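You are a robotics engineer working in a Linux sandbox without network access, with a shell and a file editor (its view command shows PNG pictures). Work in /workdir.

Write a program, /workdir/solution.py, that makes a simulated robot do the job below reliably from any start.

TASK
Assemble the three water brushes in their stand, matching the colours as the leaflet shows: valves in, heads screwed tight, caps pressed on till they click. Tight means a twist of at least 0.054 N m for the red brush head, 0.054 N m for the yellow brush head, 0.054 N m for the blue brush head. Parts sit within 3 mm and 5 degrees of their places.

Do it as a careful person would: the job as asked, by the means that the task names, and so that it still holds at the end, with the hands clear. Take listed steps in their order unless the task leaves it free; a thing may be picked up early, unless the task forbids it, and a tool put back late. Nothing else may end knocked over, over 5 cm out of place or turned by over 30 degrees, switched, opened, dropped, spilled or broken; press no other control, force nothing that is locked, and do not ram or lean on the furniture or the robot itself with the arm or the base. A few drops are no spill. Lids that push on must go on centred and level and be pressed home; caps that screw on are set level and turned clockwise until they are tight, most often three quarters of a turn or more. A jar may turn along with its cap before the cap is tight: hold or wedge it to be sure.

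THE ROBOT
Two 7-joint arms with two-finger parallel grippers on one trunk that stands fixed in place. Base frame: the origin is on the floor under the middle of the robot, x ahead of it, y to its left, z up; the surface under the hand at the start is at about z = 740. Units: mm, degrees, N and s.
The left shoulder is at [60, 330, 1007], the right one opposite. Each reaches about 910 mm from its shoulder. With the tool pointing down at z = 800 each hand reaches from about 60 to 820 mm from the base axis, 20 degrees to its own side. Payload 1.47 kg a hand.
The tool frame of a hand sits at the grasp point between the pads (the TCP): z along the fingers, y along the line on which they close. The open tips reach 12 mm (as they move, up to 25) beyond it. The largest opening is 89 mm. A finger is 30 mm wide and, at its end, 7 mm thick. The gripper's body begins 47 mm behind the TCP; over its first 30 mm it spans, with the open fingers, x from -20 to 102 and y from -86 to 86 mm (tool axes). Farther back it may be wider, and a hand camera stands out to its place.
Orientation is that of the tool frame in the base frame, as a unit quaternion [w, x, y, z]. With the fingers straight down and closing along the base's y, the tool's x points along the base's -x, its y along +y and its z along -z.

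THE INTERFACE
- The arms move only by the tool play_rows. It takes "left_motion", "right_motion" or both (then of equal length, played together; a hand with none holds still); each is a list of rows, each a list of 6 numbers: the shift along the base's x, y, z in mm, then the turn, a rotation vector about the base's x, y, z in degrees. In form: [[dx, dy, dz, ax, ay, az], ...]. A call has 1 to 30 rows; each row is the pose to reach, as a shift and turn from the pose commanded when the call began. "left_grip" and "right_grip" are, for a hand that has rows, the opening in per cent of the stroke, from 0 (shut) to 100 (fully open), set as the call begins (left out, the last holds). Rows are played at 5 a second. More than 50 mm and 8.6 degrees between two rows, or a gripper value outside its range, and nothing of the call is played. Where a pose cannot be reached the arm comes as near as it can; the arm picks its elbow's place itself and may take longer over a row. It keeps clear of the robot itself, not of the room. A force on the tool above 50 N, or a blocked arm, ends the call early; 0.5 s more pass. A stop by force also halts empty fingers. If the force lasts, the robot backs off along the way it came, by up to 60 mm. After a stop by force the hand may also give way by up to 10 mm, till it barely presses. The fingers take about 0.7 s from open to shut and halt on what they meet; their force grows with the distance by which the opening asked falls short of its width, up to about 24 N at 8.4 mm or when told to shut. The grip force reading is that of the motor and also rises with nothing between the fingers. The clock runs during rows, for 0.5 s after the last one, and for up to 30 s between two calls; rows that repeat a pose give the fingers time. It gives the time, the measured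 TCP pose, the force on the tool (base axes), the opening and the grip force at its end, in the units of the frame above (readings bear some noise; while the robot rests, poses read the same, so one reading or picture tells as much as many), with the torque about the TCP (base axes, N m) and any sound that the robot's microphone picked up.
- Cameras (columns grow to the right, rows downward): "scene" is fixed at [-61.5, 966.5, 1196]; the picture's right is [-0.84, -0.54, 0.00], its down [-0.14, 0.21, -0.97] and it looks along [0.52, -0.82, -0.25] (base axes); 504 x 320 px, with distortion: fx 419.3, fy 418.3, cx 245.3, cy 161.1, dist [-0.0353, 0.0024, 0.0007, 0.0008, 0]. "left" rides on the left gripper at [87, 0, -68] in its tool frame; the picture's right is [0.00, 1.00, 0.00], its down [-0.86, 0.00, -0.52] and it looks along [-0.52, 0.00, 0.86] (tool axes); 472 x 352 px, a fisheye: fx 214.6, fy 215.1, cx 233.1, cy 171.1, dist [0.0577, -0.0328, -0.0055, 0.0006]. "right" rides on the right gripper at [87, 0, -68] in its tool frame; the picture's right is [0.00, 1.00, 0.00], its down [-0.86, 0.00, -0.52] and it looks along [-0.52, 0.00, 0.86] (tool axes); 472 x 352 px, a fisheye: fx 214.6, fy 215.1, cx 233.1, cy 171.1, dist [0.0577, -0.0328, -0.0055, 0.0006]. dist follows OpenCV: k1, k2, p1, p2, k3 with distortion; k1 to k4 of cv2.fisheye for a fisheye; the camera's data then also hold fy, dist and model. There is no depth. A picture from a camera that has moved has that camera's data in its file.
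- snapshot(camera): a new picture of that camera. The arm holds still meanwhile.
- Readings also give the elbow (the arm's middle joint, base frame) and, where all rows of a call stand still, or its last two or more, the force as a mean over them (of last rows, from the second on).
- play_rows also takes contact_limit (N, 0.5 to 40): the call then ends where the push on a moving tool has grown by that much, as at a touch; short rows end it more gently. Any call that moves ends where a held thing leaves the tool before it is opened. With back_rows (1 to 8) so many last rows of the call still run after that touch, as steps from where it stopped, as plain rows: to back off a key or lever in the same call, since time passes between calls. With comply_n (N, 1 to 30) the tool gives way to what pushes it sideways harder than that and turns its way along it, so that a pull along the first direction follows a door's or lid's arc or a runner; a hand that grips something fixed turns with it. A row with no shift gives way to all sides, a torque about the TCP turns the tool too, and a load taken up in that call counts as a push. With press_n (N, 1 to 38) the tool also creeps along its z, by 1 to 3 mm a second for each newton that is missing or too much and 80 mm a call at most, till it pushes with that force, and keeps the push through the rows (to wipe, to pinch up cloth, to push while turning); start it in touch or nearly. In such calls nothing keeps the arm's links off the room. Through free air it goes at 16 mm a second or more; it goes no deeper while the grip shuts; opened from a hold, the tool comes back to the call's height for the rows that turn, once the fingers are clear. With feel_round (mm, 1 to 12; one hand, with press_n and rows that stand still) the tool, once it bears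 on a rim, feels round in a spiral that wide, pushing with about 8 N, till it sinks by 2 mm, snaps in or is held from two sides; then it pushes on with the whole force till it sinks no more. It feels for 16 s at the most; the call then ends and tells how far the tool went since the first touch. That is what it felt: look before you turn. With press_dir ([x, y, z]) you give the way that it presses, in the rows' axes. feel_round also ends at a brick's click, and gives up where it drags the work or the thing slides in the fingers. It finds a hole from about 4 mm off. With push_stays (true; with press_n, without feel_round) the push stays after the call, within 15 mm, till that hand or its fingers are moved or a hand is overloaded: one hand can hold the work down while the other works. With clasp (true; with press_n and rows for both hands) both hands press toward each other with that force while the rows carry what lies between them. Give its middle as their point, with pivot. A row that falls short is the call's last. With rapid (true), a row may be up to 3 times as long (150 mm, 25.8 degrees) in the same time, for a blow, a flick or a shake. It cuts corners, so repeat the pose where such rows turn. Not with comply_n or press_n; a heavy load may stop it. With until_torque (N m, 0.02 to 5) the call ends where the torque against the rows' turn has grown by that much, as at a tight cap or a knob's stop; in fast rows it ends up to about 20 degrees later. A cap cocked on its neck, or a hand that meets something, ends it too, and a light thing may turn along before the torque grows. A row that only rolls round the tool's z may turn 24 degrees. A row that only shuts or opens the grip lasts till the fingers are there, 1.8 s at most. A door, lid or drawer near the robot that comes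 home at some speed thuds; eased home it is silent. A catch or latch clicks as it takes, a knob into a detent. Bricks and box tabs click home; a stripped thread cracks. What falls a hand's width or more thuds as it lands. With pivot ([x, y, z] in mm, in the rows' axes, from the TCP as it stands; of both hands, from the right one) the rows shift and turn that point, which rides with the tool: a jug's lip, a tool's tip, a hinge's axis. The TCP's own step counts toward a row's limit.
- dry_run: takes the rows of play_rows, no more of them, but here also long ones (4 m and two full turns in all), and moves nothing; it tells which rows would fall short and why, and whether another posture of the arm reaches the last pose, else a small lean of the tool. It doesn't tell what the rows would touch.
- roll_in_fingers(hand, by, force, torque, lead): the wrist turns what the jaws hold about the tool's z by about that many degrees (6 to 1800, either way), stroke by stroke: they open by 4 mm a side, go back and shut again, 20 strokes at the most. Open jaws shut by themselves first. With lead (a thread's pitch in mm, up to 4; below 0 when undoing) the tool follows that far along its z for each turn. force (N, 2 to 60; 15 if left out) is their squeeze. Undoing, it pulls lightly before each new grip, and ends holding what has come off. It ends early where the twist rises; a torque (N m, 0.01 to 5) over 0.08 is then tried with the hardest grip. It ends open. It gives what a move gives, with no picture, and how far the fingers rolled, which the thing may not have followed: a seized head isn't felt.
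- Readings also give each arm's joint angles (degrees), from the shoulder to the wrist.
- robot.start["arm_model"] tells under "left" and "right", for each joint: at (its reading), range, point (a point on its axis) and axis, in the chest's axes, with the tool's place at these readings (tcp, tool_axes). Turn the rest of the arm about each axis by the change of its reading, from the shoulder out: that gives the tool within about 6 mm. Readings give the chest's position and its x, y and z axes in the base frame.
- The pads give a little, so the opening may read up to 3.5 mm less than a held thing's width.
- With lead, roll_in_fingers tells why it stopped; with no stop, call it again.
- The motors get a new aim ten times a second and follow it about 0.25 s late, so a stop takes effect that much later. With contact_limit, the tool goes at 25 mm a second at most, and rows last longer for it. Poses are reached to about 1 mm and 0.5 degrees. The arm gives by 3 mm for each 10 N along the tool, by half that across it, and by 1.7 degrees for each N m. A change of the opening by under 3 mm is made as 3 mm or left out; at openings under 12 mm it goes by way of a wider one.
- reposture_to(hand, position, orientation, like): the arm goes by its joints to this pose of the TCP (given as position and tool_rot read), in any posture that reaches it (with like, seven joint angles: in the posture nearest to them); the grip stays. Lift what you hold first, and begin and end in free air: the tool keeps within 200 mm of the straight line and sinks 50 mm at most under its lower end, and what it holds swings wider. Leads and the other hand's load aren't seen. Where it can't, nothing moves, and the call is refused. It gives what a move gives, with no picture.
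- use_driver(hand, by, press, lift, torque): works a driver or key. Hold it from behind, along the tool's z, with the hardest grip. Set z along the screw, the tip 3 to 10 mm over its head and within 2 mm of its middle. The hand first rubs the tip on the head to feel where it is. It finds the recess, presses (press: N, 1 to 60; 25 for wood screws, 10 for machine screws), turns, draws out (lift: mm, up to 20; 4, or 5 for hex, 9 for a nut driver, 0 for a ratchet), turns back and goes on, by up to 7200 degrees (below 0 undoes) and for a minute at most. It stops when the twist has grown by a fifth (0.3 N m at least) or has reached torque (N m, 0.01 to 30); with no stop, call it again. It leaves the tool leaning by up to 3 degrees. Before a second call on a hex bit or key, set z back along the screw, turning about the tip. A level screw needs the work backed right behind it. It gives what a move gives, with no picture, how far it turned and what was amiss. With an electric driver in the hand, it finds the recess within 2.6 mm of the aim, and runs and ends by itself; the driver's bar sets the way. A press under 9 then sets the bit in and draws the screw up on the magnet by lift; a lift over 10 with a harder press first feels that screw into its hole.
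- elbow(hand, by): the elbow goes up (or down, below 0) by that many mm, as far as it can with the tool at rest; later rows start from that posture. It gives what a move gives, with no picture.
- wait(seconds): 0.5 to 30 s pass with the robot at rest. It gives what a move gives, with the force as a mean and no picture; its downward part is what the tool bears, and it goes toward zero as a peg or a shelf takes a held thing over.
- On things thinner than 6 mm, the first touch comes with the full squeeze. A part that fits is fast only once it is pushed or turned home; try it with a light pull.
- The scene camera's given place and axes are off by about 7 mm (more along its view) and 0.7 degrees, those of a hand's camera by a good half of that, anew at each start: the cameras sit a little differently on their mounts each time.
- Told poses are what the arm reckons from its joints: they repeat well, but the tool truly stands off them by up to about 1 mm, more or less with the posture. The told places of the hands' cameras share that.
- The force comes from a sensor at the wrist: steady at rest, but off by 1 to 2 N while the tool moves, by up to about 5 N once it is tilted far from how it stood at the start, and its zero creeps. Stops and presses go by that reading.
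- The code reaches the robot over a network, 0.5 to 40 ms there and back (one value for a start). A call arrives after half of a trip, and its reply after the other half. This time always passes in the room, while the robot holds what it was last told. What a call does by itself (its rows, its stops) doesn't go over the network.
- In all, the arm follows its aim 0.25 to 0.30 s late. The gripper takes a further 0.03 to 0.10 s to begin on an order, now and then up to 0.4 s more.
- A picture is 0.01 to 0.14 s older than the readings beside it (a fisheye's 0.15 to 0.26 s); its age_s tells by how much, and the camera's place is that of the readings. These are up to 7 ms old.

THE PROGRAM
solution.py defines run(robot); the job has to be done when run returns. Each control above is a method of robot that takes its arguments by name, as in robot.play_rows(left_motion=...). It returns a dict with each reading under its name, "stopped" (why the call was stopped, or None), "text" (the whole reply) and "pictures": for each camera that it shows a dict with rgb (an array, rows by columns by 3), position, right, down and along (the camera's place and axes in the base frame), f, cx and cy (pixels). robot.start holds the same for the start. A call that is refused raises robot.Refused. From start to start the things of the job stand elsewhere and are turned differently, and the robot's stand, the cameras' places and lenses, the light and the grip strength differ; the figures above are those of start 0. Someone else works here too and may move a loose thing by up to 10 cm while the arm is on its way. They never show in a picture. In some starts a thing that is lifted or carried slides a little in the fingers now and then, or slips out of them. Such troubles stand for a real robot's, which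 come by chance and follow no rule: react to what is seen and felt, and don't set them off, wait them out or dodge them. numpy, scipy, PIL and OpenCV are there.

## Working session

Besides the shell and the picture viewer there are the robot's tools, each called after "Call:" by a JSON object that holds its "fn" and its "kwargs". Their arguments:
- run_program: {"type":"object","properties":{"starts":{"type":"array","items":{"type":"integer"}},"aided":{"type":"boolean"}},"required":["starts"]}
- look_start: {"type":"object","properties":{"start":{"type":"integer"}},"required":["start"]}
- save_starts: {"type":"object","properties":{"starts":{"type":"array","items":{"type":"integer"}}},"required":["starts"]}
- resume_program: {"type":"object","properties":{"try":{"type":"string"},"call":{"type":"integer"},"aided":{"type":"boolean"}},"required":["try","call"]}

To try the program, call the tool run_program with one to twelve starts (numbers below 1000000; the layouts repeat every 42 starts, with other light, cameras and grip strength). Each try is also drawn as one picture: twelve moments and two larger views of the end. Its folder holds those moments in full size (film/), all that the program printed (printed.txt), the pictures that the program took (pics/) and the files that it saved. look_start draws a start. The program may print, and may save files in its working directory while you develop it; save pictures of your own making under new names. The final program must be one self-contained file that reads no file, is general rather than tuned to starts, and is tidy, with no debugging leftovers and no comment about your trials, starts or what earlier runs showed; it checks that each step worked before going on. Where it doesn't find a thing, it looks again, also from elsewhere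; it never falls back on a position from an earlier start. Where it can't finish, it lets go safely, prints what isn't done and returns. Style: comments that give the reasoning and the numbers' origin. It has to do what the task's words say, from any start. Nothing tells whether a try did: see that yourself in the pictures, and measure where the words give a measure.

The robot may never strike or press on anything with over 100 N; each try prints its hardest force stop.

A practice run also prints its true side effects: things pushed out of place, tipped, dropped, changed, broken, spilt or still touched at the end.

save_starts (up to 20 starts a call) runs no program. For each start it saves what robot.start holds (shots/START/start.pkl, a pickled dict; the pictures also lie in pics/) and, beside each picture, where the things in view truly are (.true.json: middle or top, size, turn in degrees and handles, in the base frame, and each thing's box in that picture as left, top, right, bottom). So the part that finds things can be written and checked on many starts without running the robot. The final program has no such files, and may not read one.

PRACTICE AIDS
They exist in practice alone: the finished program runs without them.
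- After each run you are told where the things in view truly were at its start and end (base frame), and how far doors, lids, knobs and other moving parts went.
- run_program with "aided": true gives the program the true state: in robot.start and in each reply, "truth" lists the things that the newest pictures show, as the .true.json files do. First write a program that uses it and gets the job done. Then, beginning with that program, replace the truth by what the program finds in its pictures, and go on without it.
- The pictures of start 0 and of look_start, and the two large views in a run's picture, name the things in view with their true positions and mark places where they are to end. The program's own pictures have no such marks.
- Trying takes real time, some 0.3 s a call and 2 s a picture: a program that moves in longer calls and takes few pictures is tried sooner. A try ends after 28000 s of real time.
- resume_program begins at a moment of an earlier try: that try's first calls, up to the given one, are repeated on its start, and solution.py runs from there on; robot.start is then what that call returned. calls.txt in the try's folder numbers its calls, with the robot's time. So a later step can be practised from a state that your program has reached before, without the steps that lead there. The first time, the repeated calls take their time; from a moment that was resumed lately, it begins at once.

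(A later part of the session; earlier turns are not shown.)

```bash
cd /workdir && cat src/e_view.py src/f_fit.py src/g_find.py
```

```text
# ---------------------------------------------------------------- pictures

HUES = {"red": 0, "yellow": 46, "blue": 221}


def ramp(value, zero, one):
    return np.clip((value - zero) / (one - zero), 0, 1)


def sample(image, pixels):
    """The image at fractional pixels, given in an array of any shape."""
    flat = np.asarray(pixels, np.float32).reshape(1, -1, 2)
    values = [cv2.remap(image, flat[:, at:at + 32000], None, cv2.INTER_LINEAR, borderMode=cv2.BORDER_REPLICATE)
              for at in range(0, flat.shape[1], 32000)]   # OpenCV limits a map's sides
    return np.hstack(values).reshape(np.shape(pixels)[:-1] + image.shape[2:])


class View:
    """A picture of a hand's fisheye camera, with the place that it was taken from."""

    def __init__(self, picture, hand):
        self.hand, self.told_tool, self.opening = hand, hand.told_pose, hand.opening
        axes = np.column_stack([picture["right"], picture["down"], picture["along"]])
        # The camera's place is reckoned from the tool's, so that what is seen and where the tool goes agree.
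        self.told = Pose(self.told_tool(CAMERA.p), Rotation.from_matrix(axes).as_matrix())
        self.focal, self.centre = np.array([picture["f"], picture["fy"]]), np.array([picture["cx"], picture["cy"]])
        self.lens = picture["dist"]
        self.rgb, self.maps = picture["rgb"], {}

    @property
    def pose(self):
        return Pose(self.told(self.hand.mount.p) + self.hand.bias, self.told.R @ self.hand.mount.R)

    @property
    def tool(self):
        return self.told_tool + self.hand.bias

    def project(self, points, pose=None):
        x, y, z = (pose or self.pose).local(np.reshape(points, (-1, 3))).T
        out = np.sqrt(x * x + y * y) + 1e-9
        off_axis = np.minimum(np.arctan2(out, z), 1.4)
        t, (k1, k2, k3, k4) = off_axis * off_axis, self.lens
        stretch = off_axis * (1 + t * (k1 + t * (k2 + t * (k3 + t * k4)))) / out
        pixels = np.array([x * stretch * self.focal[0] + self.centre[0], y * stretch * self.focal[1] + self.centre[1]]).T
        return pixels.reshape(np.shape(points)[:-1] + (2,))

    def scale(self, point):
        """Pixels per mm at a point."""
        return self.focal[0] / np.linalg.norm(point - self.pose.p)

    def map(self, name):
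        if name not in self.maps:
            self.maps[name] = self.make_map(name).astype(np.float32)
        return self.maps[name]

    def at(self, name, points):
        return sample(self.map(name), self.project(points))

    def make_map(self, name):
        """How much each pixel is like a material, from 0 to 1. With the table taken as neutral, the plastics have
        a saturation of 0.5 to 0.8; the wood has hue 33 and saturation 0.35."""
        if name == "rgb":
            return self.rgb / self.hand.white
        if name == "free":
            return self.free_pixels()
        hue, saturation, value = cv2.split(cv2.cvtColor(cv2.GaussianBlur(self.map("rgb"), (0, 0), 0.6), cv2.COLOR_RGB2HSV))
        saturation = saturation * value / (value + 6)   # the hue of nearly black pixels is only grain
        if name in HUES:
            off = np.abs((hue - HUES[name] + 180) % 360 - 180)
            strength = ramp(saturation + 0.014 * np.minimum(hue - 40, 12), 0.42, 0.58) if name == "yellow" \
                else ramp(saturation, 0.18, 0.45)
            # Closing fills the glint that runs along a round part.
            return cv2.morphologyEx(ramp(off, 24, 12) * strength, cv2.MORPH_CLOSE, np.ones((3, 3), np.uint8))
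        if name == "wood":
            return ramp(np.abs(hue - 31), 16, 8) * ramp(saturation, 0.1, 0.26)
        if name == "colourful":
            return ramp(saturation, 0.12, 0.35)
        if name == "white":
            return ramp(saturation, 0.3, 0.12)
        # The black valves are darker or greyer than whatever is round them, in light and in shadow alike.
        blackness = -np.log(value + 4) - 2.5 * np.minimum(saturation, 0.3)
        size = int(np.clip(26 * self.focal[0] / max(self.told.p[2] - BOARD_TOP, 1), 15, 45))
        standing_out = cv2.morphologyEx(blackness, cv2.MORPH_TOPHAT, np.ones((size, size), np.uint8))
        dark = ramp(standing_out, 0.15, 0.65) * ramp(saturation, 0.3, 0.16) * ramp(value / np.percentile(value, 85), 0.8, 0.55)
        # Blue blurred into wood looks grey too.
        return dark * (1 - cv2.dilate(self.map("blue"), np.ones((5, 5), np.uint8)))

    def free_pixels(self):
        """1 inside the lens's circle wherever the hand itself is not in the way."""
        height, width = self.rgb.shape[:2]
        u, v = np.meshgrid(np.arange(width), np.arange(height))
        free = (np.hypot(u - self.centre[0], v - self.centre[1]) < 1.05 * self.focal[0]).astype(np.uint8)
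        free[:2], free[int(self.centre[1] + 0.62 * self.focal[1]):] = 0, 0
        for corners in finger_boxes(self.opening):
            cv2.fillConvexPoly(free, cv2.convexHull(self.project(self.tool(corners)).round().astype(np.int32)), 0)
        return cv2.erode(free, np.ones((3, 3), np.uint8))


# ---------------------------------------------------------------- laying a known shape over its edges in pictures

def outline(pieces, pose, view):
    """The visible outline of convex pieces stacked along z: points in their axes, outward normals, and materials."""
    eye = pose.local(view.pose.p)
    axes = frame(np.mean([vertices.mean(axis=0) for vertices, _ in pieces], axis=0) - eye, unit([1, 0.37, 0.11]))

    def flat(points):   # as a pinhole camera that looks straight at the thing would see it
        v = (points - eye) @ axes
        return v[:, :2] / v[:, 2:]

    loops = [vertices[cv2.convexHull(flat(vertices).astype(np.float32), returnPoints=False).ravel()] for vertices, _ in pieces]
    loops = [np.vstack([loop, loop[:1]]) for loop in loops]
    depth = [np.abs(vertices[:, 2].mean() - eye[2]) for vertices, _ in pieces]
    points, normals, materials = [], [], []
    for i, loop in enumerate(loops):
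        along = np.r_[0, np.cumsum(np.linalg.norm(np.diff(view.project(pose(loop)), axis=0), axis=1))]
        steps = np.arange(0.5, along[-1], 2.0)
        here, ahead = (np.column_stack([np.interp(s, along, loop[:, k]) for k in range(3)]) for s in (steps, steps + 0.4))
        for j, other in enumerate(loops):
            if j != i and (depth[j] < depth[i] or pieces[j][1] == pieces[i][1]):
                rim = flat(other)
                outward = unit(np.diff(rim, axis=0) + 1e-12)[:, ::-1] * [1, -1]
                shown = ((flat(here)[:, None] - rim[:-1]) * outward).sum(axis=2).max(axis=1) > 0.5 / view.focal[0]
                here, ahead = here[shown], ahead[shown]
        points.append(here)
        normals.append(unit(view.project(pose(ahead)) - view.project(pose(here)) + 1e-9)[:, ::-1] * [1, -1])
        materials += [pieces[i][1]] * len(here)
    return np.vstack(points), np.vstack(normals), np.array(materials, object)


def edges(view, pixels, normals, materials, reach):
    """Along each normal, the offset of the nearest strong edge that has the material inside, and how clear it is."""
    steps = np.arange(-reach - 2, reach + 2.1, 0.5)
    lines = pixels[:, None] + steps[:, None] * normals[:, None]
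    rgb = sample(view.map("rgb"), lines)
    slope = np.zeros(lines.shape[:2])
    slope[:, 1:-1] = np.linalg.norm(rgb[:, 2:] - rgb[:, :-2], axis=2) / (rgb.mean(axis=(1, 2))[:, None] + 25)
    right_way = np.full_like(slope, 0.4)
    for material in set(materials) - {None}:
        likeness = sample(view.map(material), lines[materials == material])
        right_way[materials == material, 4:-4] = np.clip(likeness[:, :-8] - likeness[:, 8:], 0.02, 1)
    merit = np.sqrt(slope) * right_way * np.exp(-0.7 * (steps / reach) ** 2)
    merit[:, 1:-1] *= (slope[:, 1:-1] >= slope[:, 2:]) & (slope[:, 1:-1] >= slope[:, :-2])
    rows, best = np.arange(len(pixels)), merit[:, 4:-4].argmax(axis=1) + 4
    before, peak, after = (slope[rows, best + k] for k in (-1, 0, 1))
    offset = steps[best] + 0.25 * np.clip((before - after) / (before - 2 * peak + after - 1e-9), -2, 2)
    return offset, ramp(peak, 0.04, 0.14) * right_way[rows, best] * (merit[rows, best] > 0)


def shows(view, points, solids):
    """Which points are hidden neither by the hand nor by the given solids."""
    shown = view.at("free", points) > 0.99
    for solid in solids:
        shown &= ~solid.blocks(points, view.pose.p)
    return shown


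def fit(pieces, pose, views, slack, pivot=np.zeros(3), reach=5.0, solids=(), masked=True):
    """Moves a shape until its outline lies on edges in all views. Slack tells how far (one sigma: mm along, then
    degrees about, its own axes) the given pose may be off at the pivot; reach is the first search's, in pixels.
    Returns the pose, and the share of the outline that then has an edge."""
    def moved(change):
        R = turn(change[3:], 1.0)
        return pose @ Pose(pivot + change[:3] - R @ pivot, R)

    change, slack, support = np.zeros(6), np.maximum(slack, 1e-3), 0.0
    for radius in np.round(2 * np.geomspace(reach, 1.5, int(np.log2(reach) * 2))) / 2:
        now = moved(change)
        slopes, offsets, clear = [np.zeros((0, 6))], [[]], [[]]
        for view in views:
            points, normals, materials = outline(pieces, now, view)
            keep = shows(view, now(points), solids) if masked and len(points) else np.ones(len(points), bool)
            if keep.any():
                points, normals = points[keep], normals[keep]
                pixels, *shifted = view.project(now(points) + np.vstack([np.zeros(3), 0.1 * pose.R.T])[:, None])
                offset, clearness = edges(view, pixels, normals, materials[keep], radius)
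                per_mm = ((shifted - pixels) * normals).sum(axis=2).T / 0.1
                slopes.append(np.hstack([per_mm, np.radians(np.cross((now(points) - now(pivot)) @ pose.R, per_mm))]))
                offsets.append(offset)
                clear.append(clearness)
        J, offsets, clear = np.vstack(slopes), np.concatenate(offsets), np.concatenate(clear)
        if not len(offsets):
            break
        step = np.zeros(6)
        for width in (radius, radius / 2, radius / 3):   # reweighting lets go of edges that belong to other things
            weights = clear / (1 + ((offsets - J @ step) / width) ** 2) ** 2
            step = np.linalg.solve((J.T * weights) @ J + np.diag(slack ** -2), (J.T * weights) @ offsets - change / slack ** 2)
        change = change + step
        support = float((ramp(clear, 0, 0.35) * ramp(np.abs(offsets - J @ step), 1.4, 0.6)).mean())
    return moved(change), support


# ---------------------------------------------------------------- finding the fixtures

class Plan:
    """The work area from above, on a grid with x down the rows and y along them."""
    LOW, HIGH = np.array([250.0, -660.0]), np.array([990.0, 600.0])

    def __init__(self, views, z, step=2.0):
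        self.views, self.step = views, step
        x, y = np.meshgrid(*(np.arange(a, b, step) for a, b in zip(self.LOW, self.HIGH)), indexing="ij")
        self.points = np.dstack([x, y, np.full_like(x, z)])
        self.pixels = [view.project(self.points) for view in views]
        # A near view counts for more than a far one.
        self.weights = [(sample(view.map("free"), pixels) > 0.99) * (300 / np.linalg.norm(self.points - view.pose.p, axis=2)) ** 3
                        for view, pixels in zip(views, self.pixels)]

    def layers(self, name):
        return [sample(view.map(name), pixels) for view, pixels in zip(self.views, self.pixels)]

    def mean(self, name):
        total = sum(weight * layer for weight, layer in zip(self.weights, self.layers(name)))
        return (total / (sum(self.weights) + 0.01)).astype(np.float32)

    def spots(self, name, inner, outer):
        """How much a disc of the material stands out from a ring that begins at the outer radius."""
        reach = int((outer + 4) / self.step)
        radius = self.step * np.hypot(*np.mgrid[-reach:reach + 1, -reach:reach + 1])
        disc, around = radius <= inner, (radius >= outer) & (radius <= outer + 4)
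        return cv2.filter2D(self.mean(name), -1, disc / disc.sum() - around / around.sum())

    def peaks(self, score, apart, least, most):
        """The best (score, point) pairs that lie apart."""
        score, found = score.copy(), []
        while len(found) < most and score.max() > least:
            at = np.unravel_index(score.argmax(), score.shape)
            found.append((float(score[at]), self.points[at]))
            cv2.circle(score, (int(at[1]), int(at[0])), int(apart / self.step), -1, -1)
        return found


def table_colour(views):
    """The table fills most of a view from high up, so the median tint of its well-lit pixels is the table's."""
    pixels = np.concatenate([view.rgb[20:200:4, 100:380:4].reshape(-1, 3) for view in views]).astype(float)
    pixels = pixels[(pixels.max(axis=1) < 250) & (pixels.max(axis=1) > 50)]
    return 3 * np.median(pixels / pixels.sum(axis=1, keepdims=True), axis=0)


def stand_marks(world):
    """The dots, and the mouths of the sockets that are still empty."""
    marks = [(ring(DOT_RADIUS, DOT_HEIGHT, x, DOT_OFFSET), colour) for colour, x in world.slots.items()]
    return marks + [(corners([x, 0, 0], [*SOCKET_SIZE, 0]), "dark") for colour, x in world.slots.items() if not world.built[colour]]


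def find_stand(world, views):
    """The stand is where a red, a yellow and a blue dot lie in a row at the sockets' pitch. Tells if it was found."""
    plan, rows = Plan(views, STAND_TOP), []
    for dots in itertools.product(*(plan.peaks(plan.spots(colour, 6, 10), 15, 0.15, 6) for colour in COLOURS)):
        for order in ((0, 1, 2), (1, 0, 2), (0, 2, 1)):
            a, b, c = (dots[i][1] for i in order)
            if np.linalg.norm(a + c - 2 * b) < 10 and abs(np.linalg.norm(c - a) - 2 * SOCKET_PITCH) < 8:
                rows.append((sum(score for score, _ in dots), order, (a + b + c) / 3, unit(c - a)))
    if not rows:
        return False
    _, order, middle, along = max(rows, key=lambda row: row[0])
    options = []
    for sign in (1, -1):
        R = frame(Z, sign * along)
        pose = Pose(middle - DOT_OFFSET * R[:, 1], R)
        slots = {COLOURS[i]: sign * (place - 1) * SOCKET_PITCH for place, i in enumerate(order)}
        if slots == world.slots or not world.slots:
            mouths = pose(np.outer(list(slots.values()), X))
            options.append((sum(view.at("dark", mouths).sum() for view in views), pose, slots))
    if options:
        _, pose, world.slots = max(options, key=lambda option: option[0])
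        world.stand, _ = fit(stand_marks(world), pose, views, [4, 4, 0, 0, 0, 3], solids=world.brush_solids())
    return bool(options)


def calibrate(hand, views, world, anchor):
    """Finds how the camera sits on the hand: the dots must be in the same place from every view. The first hand to
    do so anchors the stand; what the other one finds different, and the stand's height for both, is their bias."""
    sightings = []
    for view, (colour, x) in itertools.product(views, world.slots.items()):
        dot = Pose(world.stand([x, DOT_OFFSET, DOT_HEIGHT]), world.stand.R)
        if shows(view, dot(ring(DOT_RADIUS + 2)), []).all():
            seen, support = fit([(ring(DOT_RADIUS), colour)], dot, [view], [8, 8, 0, 0, 0, 0], reach=min(13, 8 * view.scale(dot.p)))
            if support > 0.8:
                sightings.append((view, [x, DOT_OFFSET, DOT_HEIGHT], view.project(seen.p)))
    if len(sightings) < 10:
        raise Trouble(f"the {hand.name} camera sees too little of the stand's dots")

    def unpack(x):
        return Pose(x[:3], turn(x[3:6], 1.0)), world.stand.nudged(np.r_[x[6:9], 0, 0, x[9]])

    def misses(x):   # in units of the 0.4 mm that the arm's pose is good to; the mount is good to 4 mm and 0.6 degrees
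        mount, stand = unpack(x)
        return np.concatenate([(view.project(stand(dot), view.told @ mount) - pixel) / view.scale(stand.p) / 0.4
                               for view, dot, pixel in sightings] + [x[:3] / 4, x[3:6] / 0.6])

    hand.mount, stand = unpack(least_squares(misses, np.zeros(10), loss="soft_l1", f_scale=2).x)
    if anchor:
        world.stand = Pose([*stand.p[:2], STAND_TOP], stand.R)
    hand.bias = world.stand.p - stand.p


def find_boards(views):
    """Squares of wood with bare table round them; the edges on top tell rails from pegs, and which way they run."""
    plan = Plan(views, BOARD_TOP, 4.0)
    wood = np.maximum(plan.mean("wood"), 0.6 * plan.mean("colourful"))
    yaws, scores = np.arange(0, 90, 3), []
    for yaw in yaws:
        out = np.abs(grid(range(-42, 43), range(-42, 43)) * plan.step @ turn(Z, yaw)[:2, :2]).max(axis=1).reshape(85, 85) - Board.SIZE / 2
        inside, outside = (out < 0) & (out > -30), (out > 0) & (out < 16)
        scores.append(cv2.filter2D(wood, -1, inside / inside.sum() - outside / outside.sum()))
    boards = []
    for _, point in plan.peaks(np.max(scores, axis=0), 190, 0.5, 2):
        row, column = np.round((point[:2] - plan.LOW) / plan.step).astype(int)
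        pose = Pose(point, turn(Z, yaws[np.argmax([score[row, column] for score in scores])]))
        near = sorted(views, key=lambda view: -view.scale(point))[:3]
        pose, _ = fit(Board(pose, False).pieces()[:1], pose, near, [4, 4, 0, 0, 0, 3])
        options = [Board(pose.nudged([0, 0, 0, 0, 0, yaw]), railed) for railed in (True, False) for yaw in (0, 90, 180, 270)]
        boards.append(max(options, key=lambda board: fit(board.pieces()[1:], board.pose, near, np.zeros(6), reach=1.5)[1]))
    return boards


def find_leaflet(views):
    """The leaning plane on which the print looks the same from all views, and the stretch of it that has print."""
    prints = []
    for view in views:
        grey = np.log(view.map("rgb").min(axis=2) + 15)
        prints.append((cv2.GaussianBlur(grey, (0, 0), 1.3) - cv2.GaussianBlur(grey, (0, 0), 6)).clip(-0.15, 0.15) * view.map("free"))

    def sheet(x, yaw):
        return Pose([x, 0, TABLE], turn(Z, yaw) @ turn(Y, LEAFLET_LEAN) @ np.column_stack([-Y, Z, -X]))

    def agreement(x, yaw, step):
        across = np.arange(-500, 500, step)
        points = sheet(x, yaw)(grid(across, np.arange(45, 150, step), [0]))
        layers = np.array([sample(image, view.project(points)) for image, view in zip(prints, views)])
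        return across, (layers.sum(axis=0) ** 2 - (layers ** 2).sum(axis=0)).reshape(len(across), -1).sum(axis=1)

    best = max(grid(np.arange(620, 940, 8), np.arange(-12, 13, 3)), key=lambda place: agreement(*place, 9)[1].sum())
    best = max(best + grid(np.arange(-8, 9, 2), np.arange(-3, 3.1, 0.75)), key=lambda place: agreement(*place, 5)[1].sum())
    across, printed = agreement(*best, 2)
    printed = np.sqrt(np.maximum(printed, 0))
    width = int(LEAFLET_SIZE[0] / 2) - 10   # the print has a margin of 10 mm
    middle = across[np.convolve(printed, np.ones(width), "same").argmax()]
    # The print is lopsided, so the sheet's own edges have the last word.
    paper = [(corners([0, LEAFLET_SIZE[1] / 2, 0], [*LEAFLET_SIZE, 0]), None)]
    fits = [fit(paper, sheet(*best).nudged([middle + shift, 0, 0, 0, 0, 0]), views, [6, 1, 1, 0, 0.5, 0], reach=3)
            for shift in range(-36, 37, 8)]
    return max(fits, key=lambda result: result[1])[0]


def find_clutter(world, views):
    """Boxes over whatever else is big and colourful. Its height isn't seen, so it is taken as that of a folded shirt."""
    plan = Plan(views, TABLE + 10, 6.0)
    strange = plan.mean("colourful") > 0.6
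    points = plan.points.reshape(-1, 3)
    for solid in world.solids():
        if solid not in world.clutter:
            strange &= solid.distance(points).reshape(strange.shape) > 8
    strange &= plan.mean("wood") < 0.4
    strange = cv2.morphologyEx(strange.astype(np.uint8), cv2.MORPH_OPEN, np.ones((6, 6), np.uint8))
    boxes = []
    for row in range(0, len(strange), 5):   # strips of 30 mm follow the outline closely enough
        ends = np.flatnonzero(np.diff(np.r_[0, strange[row:row + 5].max(axis=0), 0].astype(int))).reshape(-1, 2)
        for first, last in plan.LOW[1] + (ends - 0.5) * plan.step:
            middle = np.array([plan.LOW[0] + (row + 2) * plan.step, (first + last) / 2, TABLE + 15])
            if could_lie_at(world, middle):
                boxes.append(Solid(Pose(middle, np.eye(3)), [15, (last - first) / 2, 15]))
                if last - first > 60:
                    boxes.append(Solid(Pose(middle + 30 * Z, np.eye(3)), [15, (last - first) / 2 - 25, 20]))
    return boxes
```

```bash
cd /workdir && cat src/h_parts.py src/j_survey.py tools/dev.py exp/collect2.py
```

```text
# ---------------------------------------------------------------- finding the parts

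# The stretches of each part that show its colour, as (from, to, radius).
SHOWN = {"barrel": [(0, 90, 9.5), (90, 102, 6.5)], "valve": [(0, 10, 3.6), (10, 21, 5.7)],
         "head": [(0, 27, 10)], "cap": [(0, 49, 9.5)]}
LYING_HEIGHT = {"barrel": 7.5, "valve": 5.7, "head": 10.0, "cap": 9.6}


def material_of(kind, colour):
    return "dark" if kind == "valve" else colour


def likeness(kind, colour, middles, axes, views):
    """For many poses at once: how well the part's colour fills its shape, and stops at its sides and at both ends."""
    stretches, total, weight = SHOWN[kind], 0.0, 1e-6
    for view in views:
        scale = view.scale(middles[0])
        margin, ray = max(2.5, 1.8 / scale), unit(middles - view.pose.p)
        side = unit(np.cross(axes, ray) + 1e-6)
        along, end_on = np.cross(ray, side), np.abs((axes * ray).sum(axis=1))[:, None, None]
        (bottom, _, low), (_, top, high) = stretches[0], stretches[-1]
        # Probes as (along the axis, to the side, past an end's face as it is seen, and a plain margin past that).
        groups = [[(z, k * r, 0, 0) for a, b, r in stretches for z in np.linspace(a + 2, b - 2, (b - a) // 8 + 2) for k in (-0.6, 0, 0.6)],
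                  [(z, k * (r + margin), 0, 0) for a, b, r in stretches for z in np.linspace(a + 3, b - 3, (b - a) // 8 + 2) for k in (-1, 1)],
                  [(bottom, k * low, -low, -margin) for k in (-0.5, 0, 0.5)], [(top, k * high, high, margin) for k in (-0.5, 0, 0.5)]]
        means, seen = [], []
        for group in groups:
            z, out, face, past = np.array(group).T[:, None, :, None]
            pixels = view.project(middles[:, None] + (z - MIDDLE[kind]) * axes[:, None] + out * side[:, None] + (face * end_on + past) * along[:, None])
            free = sample(view.map("free"), pixels)
            means.append((sample(view.map(material_of(kind, colour)), pixels) * free).sum(axis=1) / (free.sum(axis=1) + 1e-6))
            seen.append(free.mean(axis=1))
        share = np.mean(seen, axis=0) ** 4 * scale ** 2
        total = total + share * (means[0] - 0.5 * means[1] - 0.3 * means[2] - 0.3 * means[3])
        weight = weight + share
    return total / (weight + 0.02)


def lay(kind, middle, axis):
    """The pose of a part with its x level."""
    R = frame(axis, np.cross(Z, axis) + 1e-6 * Y)
    return Pose(middle - MIDDLE[kind] * R[:, 2], R)


def unrest(kind, middles, axes, supports):
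    """A penalty for poses that float, sink into their support, or lean: nearly all parts lie flat or stand."""
    down = (axes * axes[:, 2:] - Z)[:, None]
    z, radius = np.array([(z, min(r, LYING_HEIGHT[kind])) for a, b, r in SHOWN[kind] for z in np.linspace(a, b, (b - a) // 6 + 1)]).T
    underside = (middles[:, None] + (z - MIDDLE[kind])[:, None] * axes[:, None] + radius[:, None] * down).reshape(-1, 3)
    gaps = np.min([underside[:, 2] - TABLE] + [solid.distance(underside) for solid in supports], axis=0)
    gap = gaps.reshape(len(middles), -1).min(axis=1)
    return 0.02 * np.clip(gap - 1, 0, 10) + 0.05 * np.maximum(-gap - 1, 0) + 0.2 * np.abs(axes[:, 2]) * np.linalg.norm(axes[:, :2], axis=1)


def search(world, kind, colour, point, views, spread):
    """The likeliest pose near a point, lying, leaning or standing, as (likeness, middle, axis)."""
    supports = [solid for board in world.boards for solid in board.solids() if solid.distance(point[None])[0] < SHOWN[kind][-1][1] / 2 + spread + 10]
    ways = [heading(yaw) for yaw in range(0, 180 if kind in ("head", "cap") else 360, 20)]
    poses = [(point + [x, y, z], way) for x, y in grid(*[np.linspace(-spread, spread, 4)] * 2) for z in (-9, 0, 9) for way in ways + [Z]]
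    middles, axes = np.array(poses).transpose(1, 0, 2)
    rng, size = np.random.default_rng(0), np.array([[spread / 3, spread / 3, 3.5], [0.2, 0.2, 0.2]])
    for round_ in range(6):   # each round scatters new poses round the best ones, less widely than the last
        scores = likeness(kind, colour, middles, axes, views) - unrest(kind, middles, axes, supports)
        order = np.argsort(-scores)[:10]
        best = scores[order[0]], middles[order[0]], axes[order[0]]
        if best[0] < 0.15 + 0.05 * round_:
            break
        noise = rng.normal(size=(2, 160, 3)) * size[:, None]
        noise[:, :10], noise[1, 80:, 2] = 0, 0
        middles, axes = np.tile(middles[order], (16, 1)) + noise[0], unit(np.tile(axes[order], (16, 1)) + noise[1])
        size *= 0.68
    return best


def closed_end(cap, views):
    """Above 0 if the cap's top looks like its closed end, which has an opaque band of fuller colour than the tube."""
    votes = 0.0
    for view in views:
        facing = frame(cap.pose.axis, view.pose.p - cap.middle)
        points = np.array([[cap.pose(z * Z) + 9.5 * facing @ heading(around) for around in (-50, -30, -10, 10, 30, 50)]
                           for z in (LENGTH["cap"] - 2.2, LENGTH["cap"] - 8, 2.2, 8)])
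        rgb = view.at("rgb", points)
        fullness = np.log(np.ptp(rgb, axis=2) + 5)
        if view.at("free", points).min() > 0.99:
            side_on = np.linalg.norm(np.cross(cap.pose.axis, unit(view.pose.p - cap.middle)))
            votes += np.median(fullness[0] - fullness[1] - fullness[2] + fullness[3]) * (side_on * view.scale(cap.middle)) ** 2
    return votes


def nose_end(head, views, solids):
    """Above 0 if the head's top looks like its nose: the end that faces a camera is white there, or else a dark bore."""
    votes = 0.0
    for view in views:
        toward = unit(view.pose.p - head.middle)
        facing, end_on = frame(head.pose.axis, toward), toward @ head.pose.axis
        face = head.middle + np.sign(end_on) * MIDDLE["head"] * head.pose.axis + np.outer([-3, 0, 3], facing[:, 1])
        wall = np.array([head.middle + 10 * facing @ heading(around) for around in (-45, -20, 20, 45)])
        if shows(view, np.vstack([face, wall]), solids).all():
            whiter = np.log((np.median(view.at("rgb", face).min(axis=1)) + 5) / (np.median(view.at("rgb", wall).min(axis=1)) + 5))
            pixels = 10 * abs(end_on) * view.scale(head.middle)   # half the face's width, as it is seen
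            votes += np.sign(end_on) * np.clip(whiter - 0.25, -0.4, 0.4) * ramp(pixels, 2, 8)
    return votes


def trace(part, views, solids=()):
    """The part moved onto its edges, and their support. One that nearly lies flat or stands straight does so exactly."""
    kind, pivot = part.kind, MIDDLE[part.kind] * Z
    pose, _ = fit(part.pieces(), part.pose, views, [3, 2, 3, 7, 10, 3], pivot, max(3.0, 4 * views[0].scale(part.middle)), solids)
    slant, nearly = angle(pose.axis, Z), 14 if kind == "valve" else 5
    slack = [2, 2, 2, 5, 5, 3]
    if abs(slant - 90) < nearly:
        pose, slack = lay(kind, pose(pivot), pose.axis * [1, 1, 0]), [2, 2, 2, 0, 5, 0]
    elif abs(slant - 90) > 90 - nearly:
        pose, slack = lay(kind, pose(pivot), Z * np.sign(pose.axis[2])), [2, 2, 2, 0, 0, 0]
    pose, support = fit(part.pieces(), pose, views, slack, pivot, 2.5, solids)
    return part.at(pose), support


def identify(kind, colour, middle, axis, views, solids=()):
    """Fits the part both ways round, and returns the better one with its edges' support."""
    options, ways = [], [axis, -axis]
    if kind == "valve":   # so stubby that its colour says little about its slant
        level = unit(axis * [1, 1, 0] + 1e-6 * X)
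        ways = [Z] + [level * sign * np.cos(slant) + Z * np.sin(slant) for sign in (1, -1) for slant in (-0.7, 0, 0.7)]
        ways = [way for way in ways if abs(way @ axis) > 0.6]
    for way in ways:
        shift = (way - axis) * (MIDDLE[kind] - SHOWN[kind][-1][1] / 2)
        part, support = trace(Part(kind, colour, lay(kind, middle + shift, way)), views, solids)
        if kind == "cap":
            hint = closed_end(part, views)
        elif kind == "head":
            hint = nose_end(part, views, solids) + fit(part.pieces()[1:], part.pose, views, [0.5, 0.5, 1, 3, 3, 0], MIDDLE[kind] * Z, 2, solids)[1]
        else:
            hint = 0.5 * likeness(kind, colour, part.middle[None], part.pose.axis[None], views)[0]
        slanted = abs(part.pose.axis[2]) * np.linalg.norm(part.pose.axis[:2])
        options.append((support + hint - 0.3 * slanted, support, part))
    options.sort(key=lambda option: -option[0])
    options[0][2].sure = options[0][0] - options[1][0]
    return options[0][2], options[0][1]


def could_lie_at(world, point):
    """False for the leaflet's print and the stand's dots and sockets, which look much like parts."""
    on_leaflet = world.leaflet.local(point)
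    in_stand = np.abs(world.stand.local(point) - STAND_OFFSET * Y)[:2] < STAND_SIZE[:2] / 2
    return not (abs(on_leaflet[0]) < LEAFLET_SIZE[0] / 2 and on_leaflet[2] < 0) and not in_stand.all()


def overlap(part, other):
    cores = part.pose(np.outer(np.linspace(3, SHOWN[part.kind][-1][1] - 3, 8), Z))
    return min(solid.distance(cores).min() for solid in other.solids()) < 1


def nearest_views(world, views, point, count):
    """The nearest views that have the point in sight."""
    views = [view for view in views if shows(view, point[None], world.fixtures())[0]]
    return sorted(views, key=lambda view: -view.scale(point))[:count]


def find_parts(world, views, wanted):
    """Looks over the whole table for the wanted (kind, colour) pairs; the best matches get their places first."""
    plan, options = Plan(views, BOARD_TOP + 9), []
    for kind, colour in dict.fromkeys(wanted):
        spots = plan.spots("dark", 4, 10) if kind == "valve" else plan.spots(colour, 7, 18)
        points = [point for _, point in plan.peaks(spots, 14 if kind == "valve" else 22, 0.15, 40) if could_lie_at(world, point)]
        sights = [(point, nearest_views(world, views, point, 3)) for point in points[:14 if kind == "valve" else 8]]
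        guesses = [(*search(world, kind, colour, point, near, 24 if kind == "barrel" else 9), near) for point, near in sights if near]
        parts = []
        for score, middle, axis, near in sorted(guesses, key=lambda guess: -guess[0]):
            if score > 0.4 and len(parts) <= wanted.count((kind, colour)) and could_lie_at(world, middle) \
                    and all(np.linalg.norm(middle - part.middle) > 7 for part in parts):
                part, support = identify(kind, colour, middle, axis, near, world.fixtures())
                parts.append(part)
                options.append((score + 0.5 * support, part))
    found, missing = [], list(wanted)
    for score, part in sorted(options, key=lambda option: -option[0]):
        if (part.kind, part.colour) in missing and not any(overlap(part, other) or overlap(other, part) for other in found):
            missing.remove((part.kind, part.colour))
            found.append(part)
            part.score = score
    return found


# ---------------------------------------------------------------- getting to know the table

# Places of the camera (y toward the hand's own side), and how far the fingers lean forward there. The first three see
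# that half of the table from three directions; the others look again, lower and from elsewhere.
SURVEY = [((470, 370, 1080), 40), ((470, 90, 1080), 40), ((680, 230, 1060), 32)]
SURVEY_AGAIN = [((330, 250, 1050), 30), ((560, 480, 1000), 35), ((600, 20, 1040), 30), ((730, 400, 1000), 35)]
EVERY_PART = [(kind, colour) for kind in ("barrel", "head", "cap") for colour in COLOURS] + [("valve", None)] * 3


def survey(hand, places=SURVEY):
    """Pictures of the table from high up, with the fingers shut so that they hide little."""
    hand.other.park()
    hand.grip(0)
    views = []
    for eye, lean in places:
        R = frame(turn(Y, -lean) @ -Z, X)
        try:
            hand.reach(Pose(np.array(eye) * [1, hand.side, 1] - R @ CAMERA.p, R))
            views.append(hand.picture())
        except Trouble as trouble:
            print(trouble)
    return views


def circle_stand(hand):
    """Pictures of the dots with the hand turned and tilted in turn; only that tells its camera's offset from theirs."""
    middle, views = hand.cell.world.stand([0, DOT_OFFSET / 2, 0]), []
    outward = heading_of(middle - hand.arm.points[0])
    for yaw, lean, height in ((0, 55, 75), (-115, 0, 60), (0, 0, 100), (115, 0, 60)):
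        R = turn(Z, outward + yaw) @ frame(turn(Y, -lean) @ -Z, X)
        ray = R @ turn(Y, 13) @ CAMERA.axis
        for higher in (0, 40):
            eye = middle + ray * (height + higher + (R @ CAMERA.p)[2]) / ray[2]
            try:
                hand.reach(Pose(eye - R @ CAMERA.p, R))
            except Trouble:
                continue
            views.append(hand.picture())
            break
    return views


def explore(cell):
    """Finds the fixtures, measures both cameras' mounts on the stand's dots, and then finds the parts."""
    world, views = cell.world, []
    for hand in cell.hands.values():
        own = survey(hand)
        hand.white = table_colour(own)
        if world.stand is None:
            if not find_stand(world, own):
                own += survey(hand, SURVEY_AGAIN)
                if not find_stand(world, own):
                    raise Trouble("the stand isn't found")
            world.leaflet = find_leaflet(own)
        calibrate(hand, own + circle_stand(hand), world, anchor=not views)
        views += own
    world.leaflet, world.boards = find_leaflet(views), find_boards(views)
    world.loose = find_parts(world, views, EVERY_PART)
    world.clutter = find_clutter(world, views)
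# offline harness: loads src/*.py and rebuilds Views from logged pictures
import glob,pickle,sys,time,types
for f in sorted(glob.glob('/workdir/src/*.py')): exec(compile(open(f).read(),f,'exec'))
np.set_printoptions(precision=2,suppress=True,linewidth=200)
MODEL=pickle.load(open('/workdir/shots/0/start.pkl','rb'))
def load(run):
    d=pickle.load(open(f'/workdir/runs/{run}/log.pkl','rb')); log=d['log'] if isinstance(d,dict) else d
    cell=Cell(types.SimpleNamespace(start=MODEL)); views=[]
    for e in log:
        cell.reply=e['read']; v=View(e['pic'],cell.hands[e['cam']]); v.tag=e['tag']; v.cam=e['cam']; v.read=e['read']; views.append(v)
    for h in cell.hands.values():
        vs=[v for v in views if v.hand is h and v.tag=='survey'] or [v for v in views if v.hand is h]
        if vs:
            px=np.concatenate([v.rgb[20:200:4,100:380:4].reshape(-1,3) for v in vs]).astype(float); px=px[(px.max(1)<250)&(px.max(1)>70)]
            h.white=3*np.median(px/px.sum(1,keepdims=True),0)
    return cell,views,(d.get('truth') if isinstance(d,dict) else None)
def sheet(ims,cols,out='/workdir/v/a.png',scale=1):
    ims=[np.ascontiguousarray(np.clip(i,0,255).astype(np.uint8)) for i in ims]; ims=[np.dstack([i]*3) if i.ndim==2 else i for i in ims]
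    h=max(i.shape[0] for i in ims); w=max(i.shape[1] for i in ims); M=np.zeros(((len(ims)+cols-1)//cols*h,cols*w,3),np.uint8)
    for k,i in enumerate(ims): M[k//cols*h:k//cols*h+i.shape[0],k%cols*w:k%cols*w+i.shape[1]]=i
    if scale!=1: M=cv2.resize(M,None,fx=scale,fy=scale,interpolation=cv2.INTER_AREA if scale<1 else cv2.INTER_CUBIC)
    cv2.imwrite(out,M[...,::-1])
def false(v):
    m=lambda n:v.map(n)[...,None]
    a=m('red')*[255,0,0]+m('yellow')*[255,255,0]+m('blue')*[0,80,255]+m('wood')*[70,40,0]+m('dark')*[255,255,255]
    return np.clip(a,0,255)*(0.5+0.5*m('free'))+(1-m('free'))*[0,60,0]
def overlay(v,things,centre,size,px=300,edge=True):
    ray=unit(centre-v.pose.p); R=frame(ray,v.pose.R[:,0]); g=(np.arange(px)+.5)/px*size-size/2
    P=centre+g[None,:,None]*R[:,0]+g[:,None,None]*R[:,1]; uv=v.project(P).astype(np.float32)
    im=cv2.remap(v.map('rgb'),uv,None,cv2.INTER_CUBIC); im=np.ascontiguousarray(np.clip(im*min(2,200/np.percentile(im,98)),0,255).astype(np.uint8))
    for t in things:
        pieces,pose=(t.pieces(),t.pose) if hasattr(t,'pose') else t
        pts=pose(outline(pieces,pose,v)[0]); d=(pts-v.pose.p)@R; q=d[:,:2]/d[:,2:]*np.linalg.norm(centre-v.pose.p); q=(q/size+.5)*px-.5
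        for a in q: cv2.circle(im,tuple((a*16).round().astype(int).tolist()),12,(0,255,0),-1,cv2.LINE_AA,4)
    return im
def label(im,t):
    im=np.ascontiguousarray(np.clip(im,0,255).astype(np.uint8)); cv2.putText(im,t,(3,12),0,0.42,(255,0,255),1); return im
def tfind(T,name): return [t for t in T if name in t['name'] and 'centre' in t]
def prepare(run,boards=True):
    c,V,T=load(run); w=c.world; sv=[v for v in V if v.tag=='survey']
    assert find_stand(w,sv)
    for i,h in enumerate(c.hands.values()): calibrate(h,[v for v in V if v.hand is h and v.tag in('survey','calib')],w,i==0)
    if boards: w.boards=find_boards(sv); w.leaflet=find_leaflet(sv)
    return c,V,T
def ortho(v,pose,w,h,res,step=10):
    gx,gy=np.arange(-w/2,w/2,res)+res/2,np.arange(-h/2,h/2,res)+res/2
    P=pose(np.dstack([*np.meshgrid(gx,-gy),np.zeros((len(gy),len(gx)))])); im=cv2.remap(v.map('rgb'),v.project(P).astype(np.float32),None,cv2.INTER_CUBIC)
    im=np.ascontiguousarray(np.clip(im*min(2.5,215/np.percentile(im,97)),0,255).astype(np.uint8))
    if step:
        for x in np.arange(-(w//2//step)*step,w/2,step):
            for y in np.arange(-(h//2//step)*step,h/2,step): cv2.circle(im,(int((x+w/2)/res),int((y+h/2)/res)),2 if x%50==0 and y%50==0 else 1,(0,255,0) if x and y else (255,0,255),-1)
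    return im
ALL=[(k,c) for k in('barrel','head','cap') for c in COLOURS]+[('valve',None)]*3
def compare(p,T):
    ts=[t for t in T if 'centre' in t and p.kind in t['name'] and (p.colour or '') in t['name']]
    if not ts: return 'no truth'
    L={'red':58,'yellow':60,'blue':63}[p.colour] if p.kind=='head' else LENGTH[p.kind]; m=p.pose(L/2*Z)
    t=min(ts,key=lambda t:np.linalg.norm(m-t['centre'])); tilt=angle(p.pose.axis,Z); dy=(heading_of(p.pose.axis)-t['yaw']-90+90)%180-90
    return f"err {m-t['centre']} tilt {tilt:.0f}/{t['tilt']} dyaw {dy if 10<t['tilt']<170 else 0:.1f}"
import pickle, time
LOG=[]; TAG=['survey']; T={}
_V=View.__init__
def _init(s,pic,hand):
    _V(s,pic,hand); LOG.append(dict(tag=TAG[0],cam=hand.name,pic=pic,read={k:v for k,v in hand.cell.reply.items() if k not in('pictures','truth','text')}))
View.__init__=_init
_c=circle_stand
def circle_stand(hand):
    TAG[0]='calib'; r=_c(hand); TAG[0]='survey'; return r
def run(robot):
    cell=Cell(robot); _s=robot.snapshot
    class R:
        def __getattr__(s,k): return getattr(robot,k)
        def snapshot(s,**k):
            r=_s(**k)
            for t in r.get('truth',[]):
                if 'centre' in t: T[t['name'],tuple(t['centre'])]=t
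            return r
    cell.robot=R()
    try: explore(cell); print('found',len(cell.world.loose),'cpu',round(time.process_time()))
    finally: pickle.dump(dict(log=LOG,truth=list(T.values())),open('log.pkl','wb'))
```

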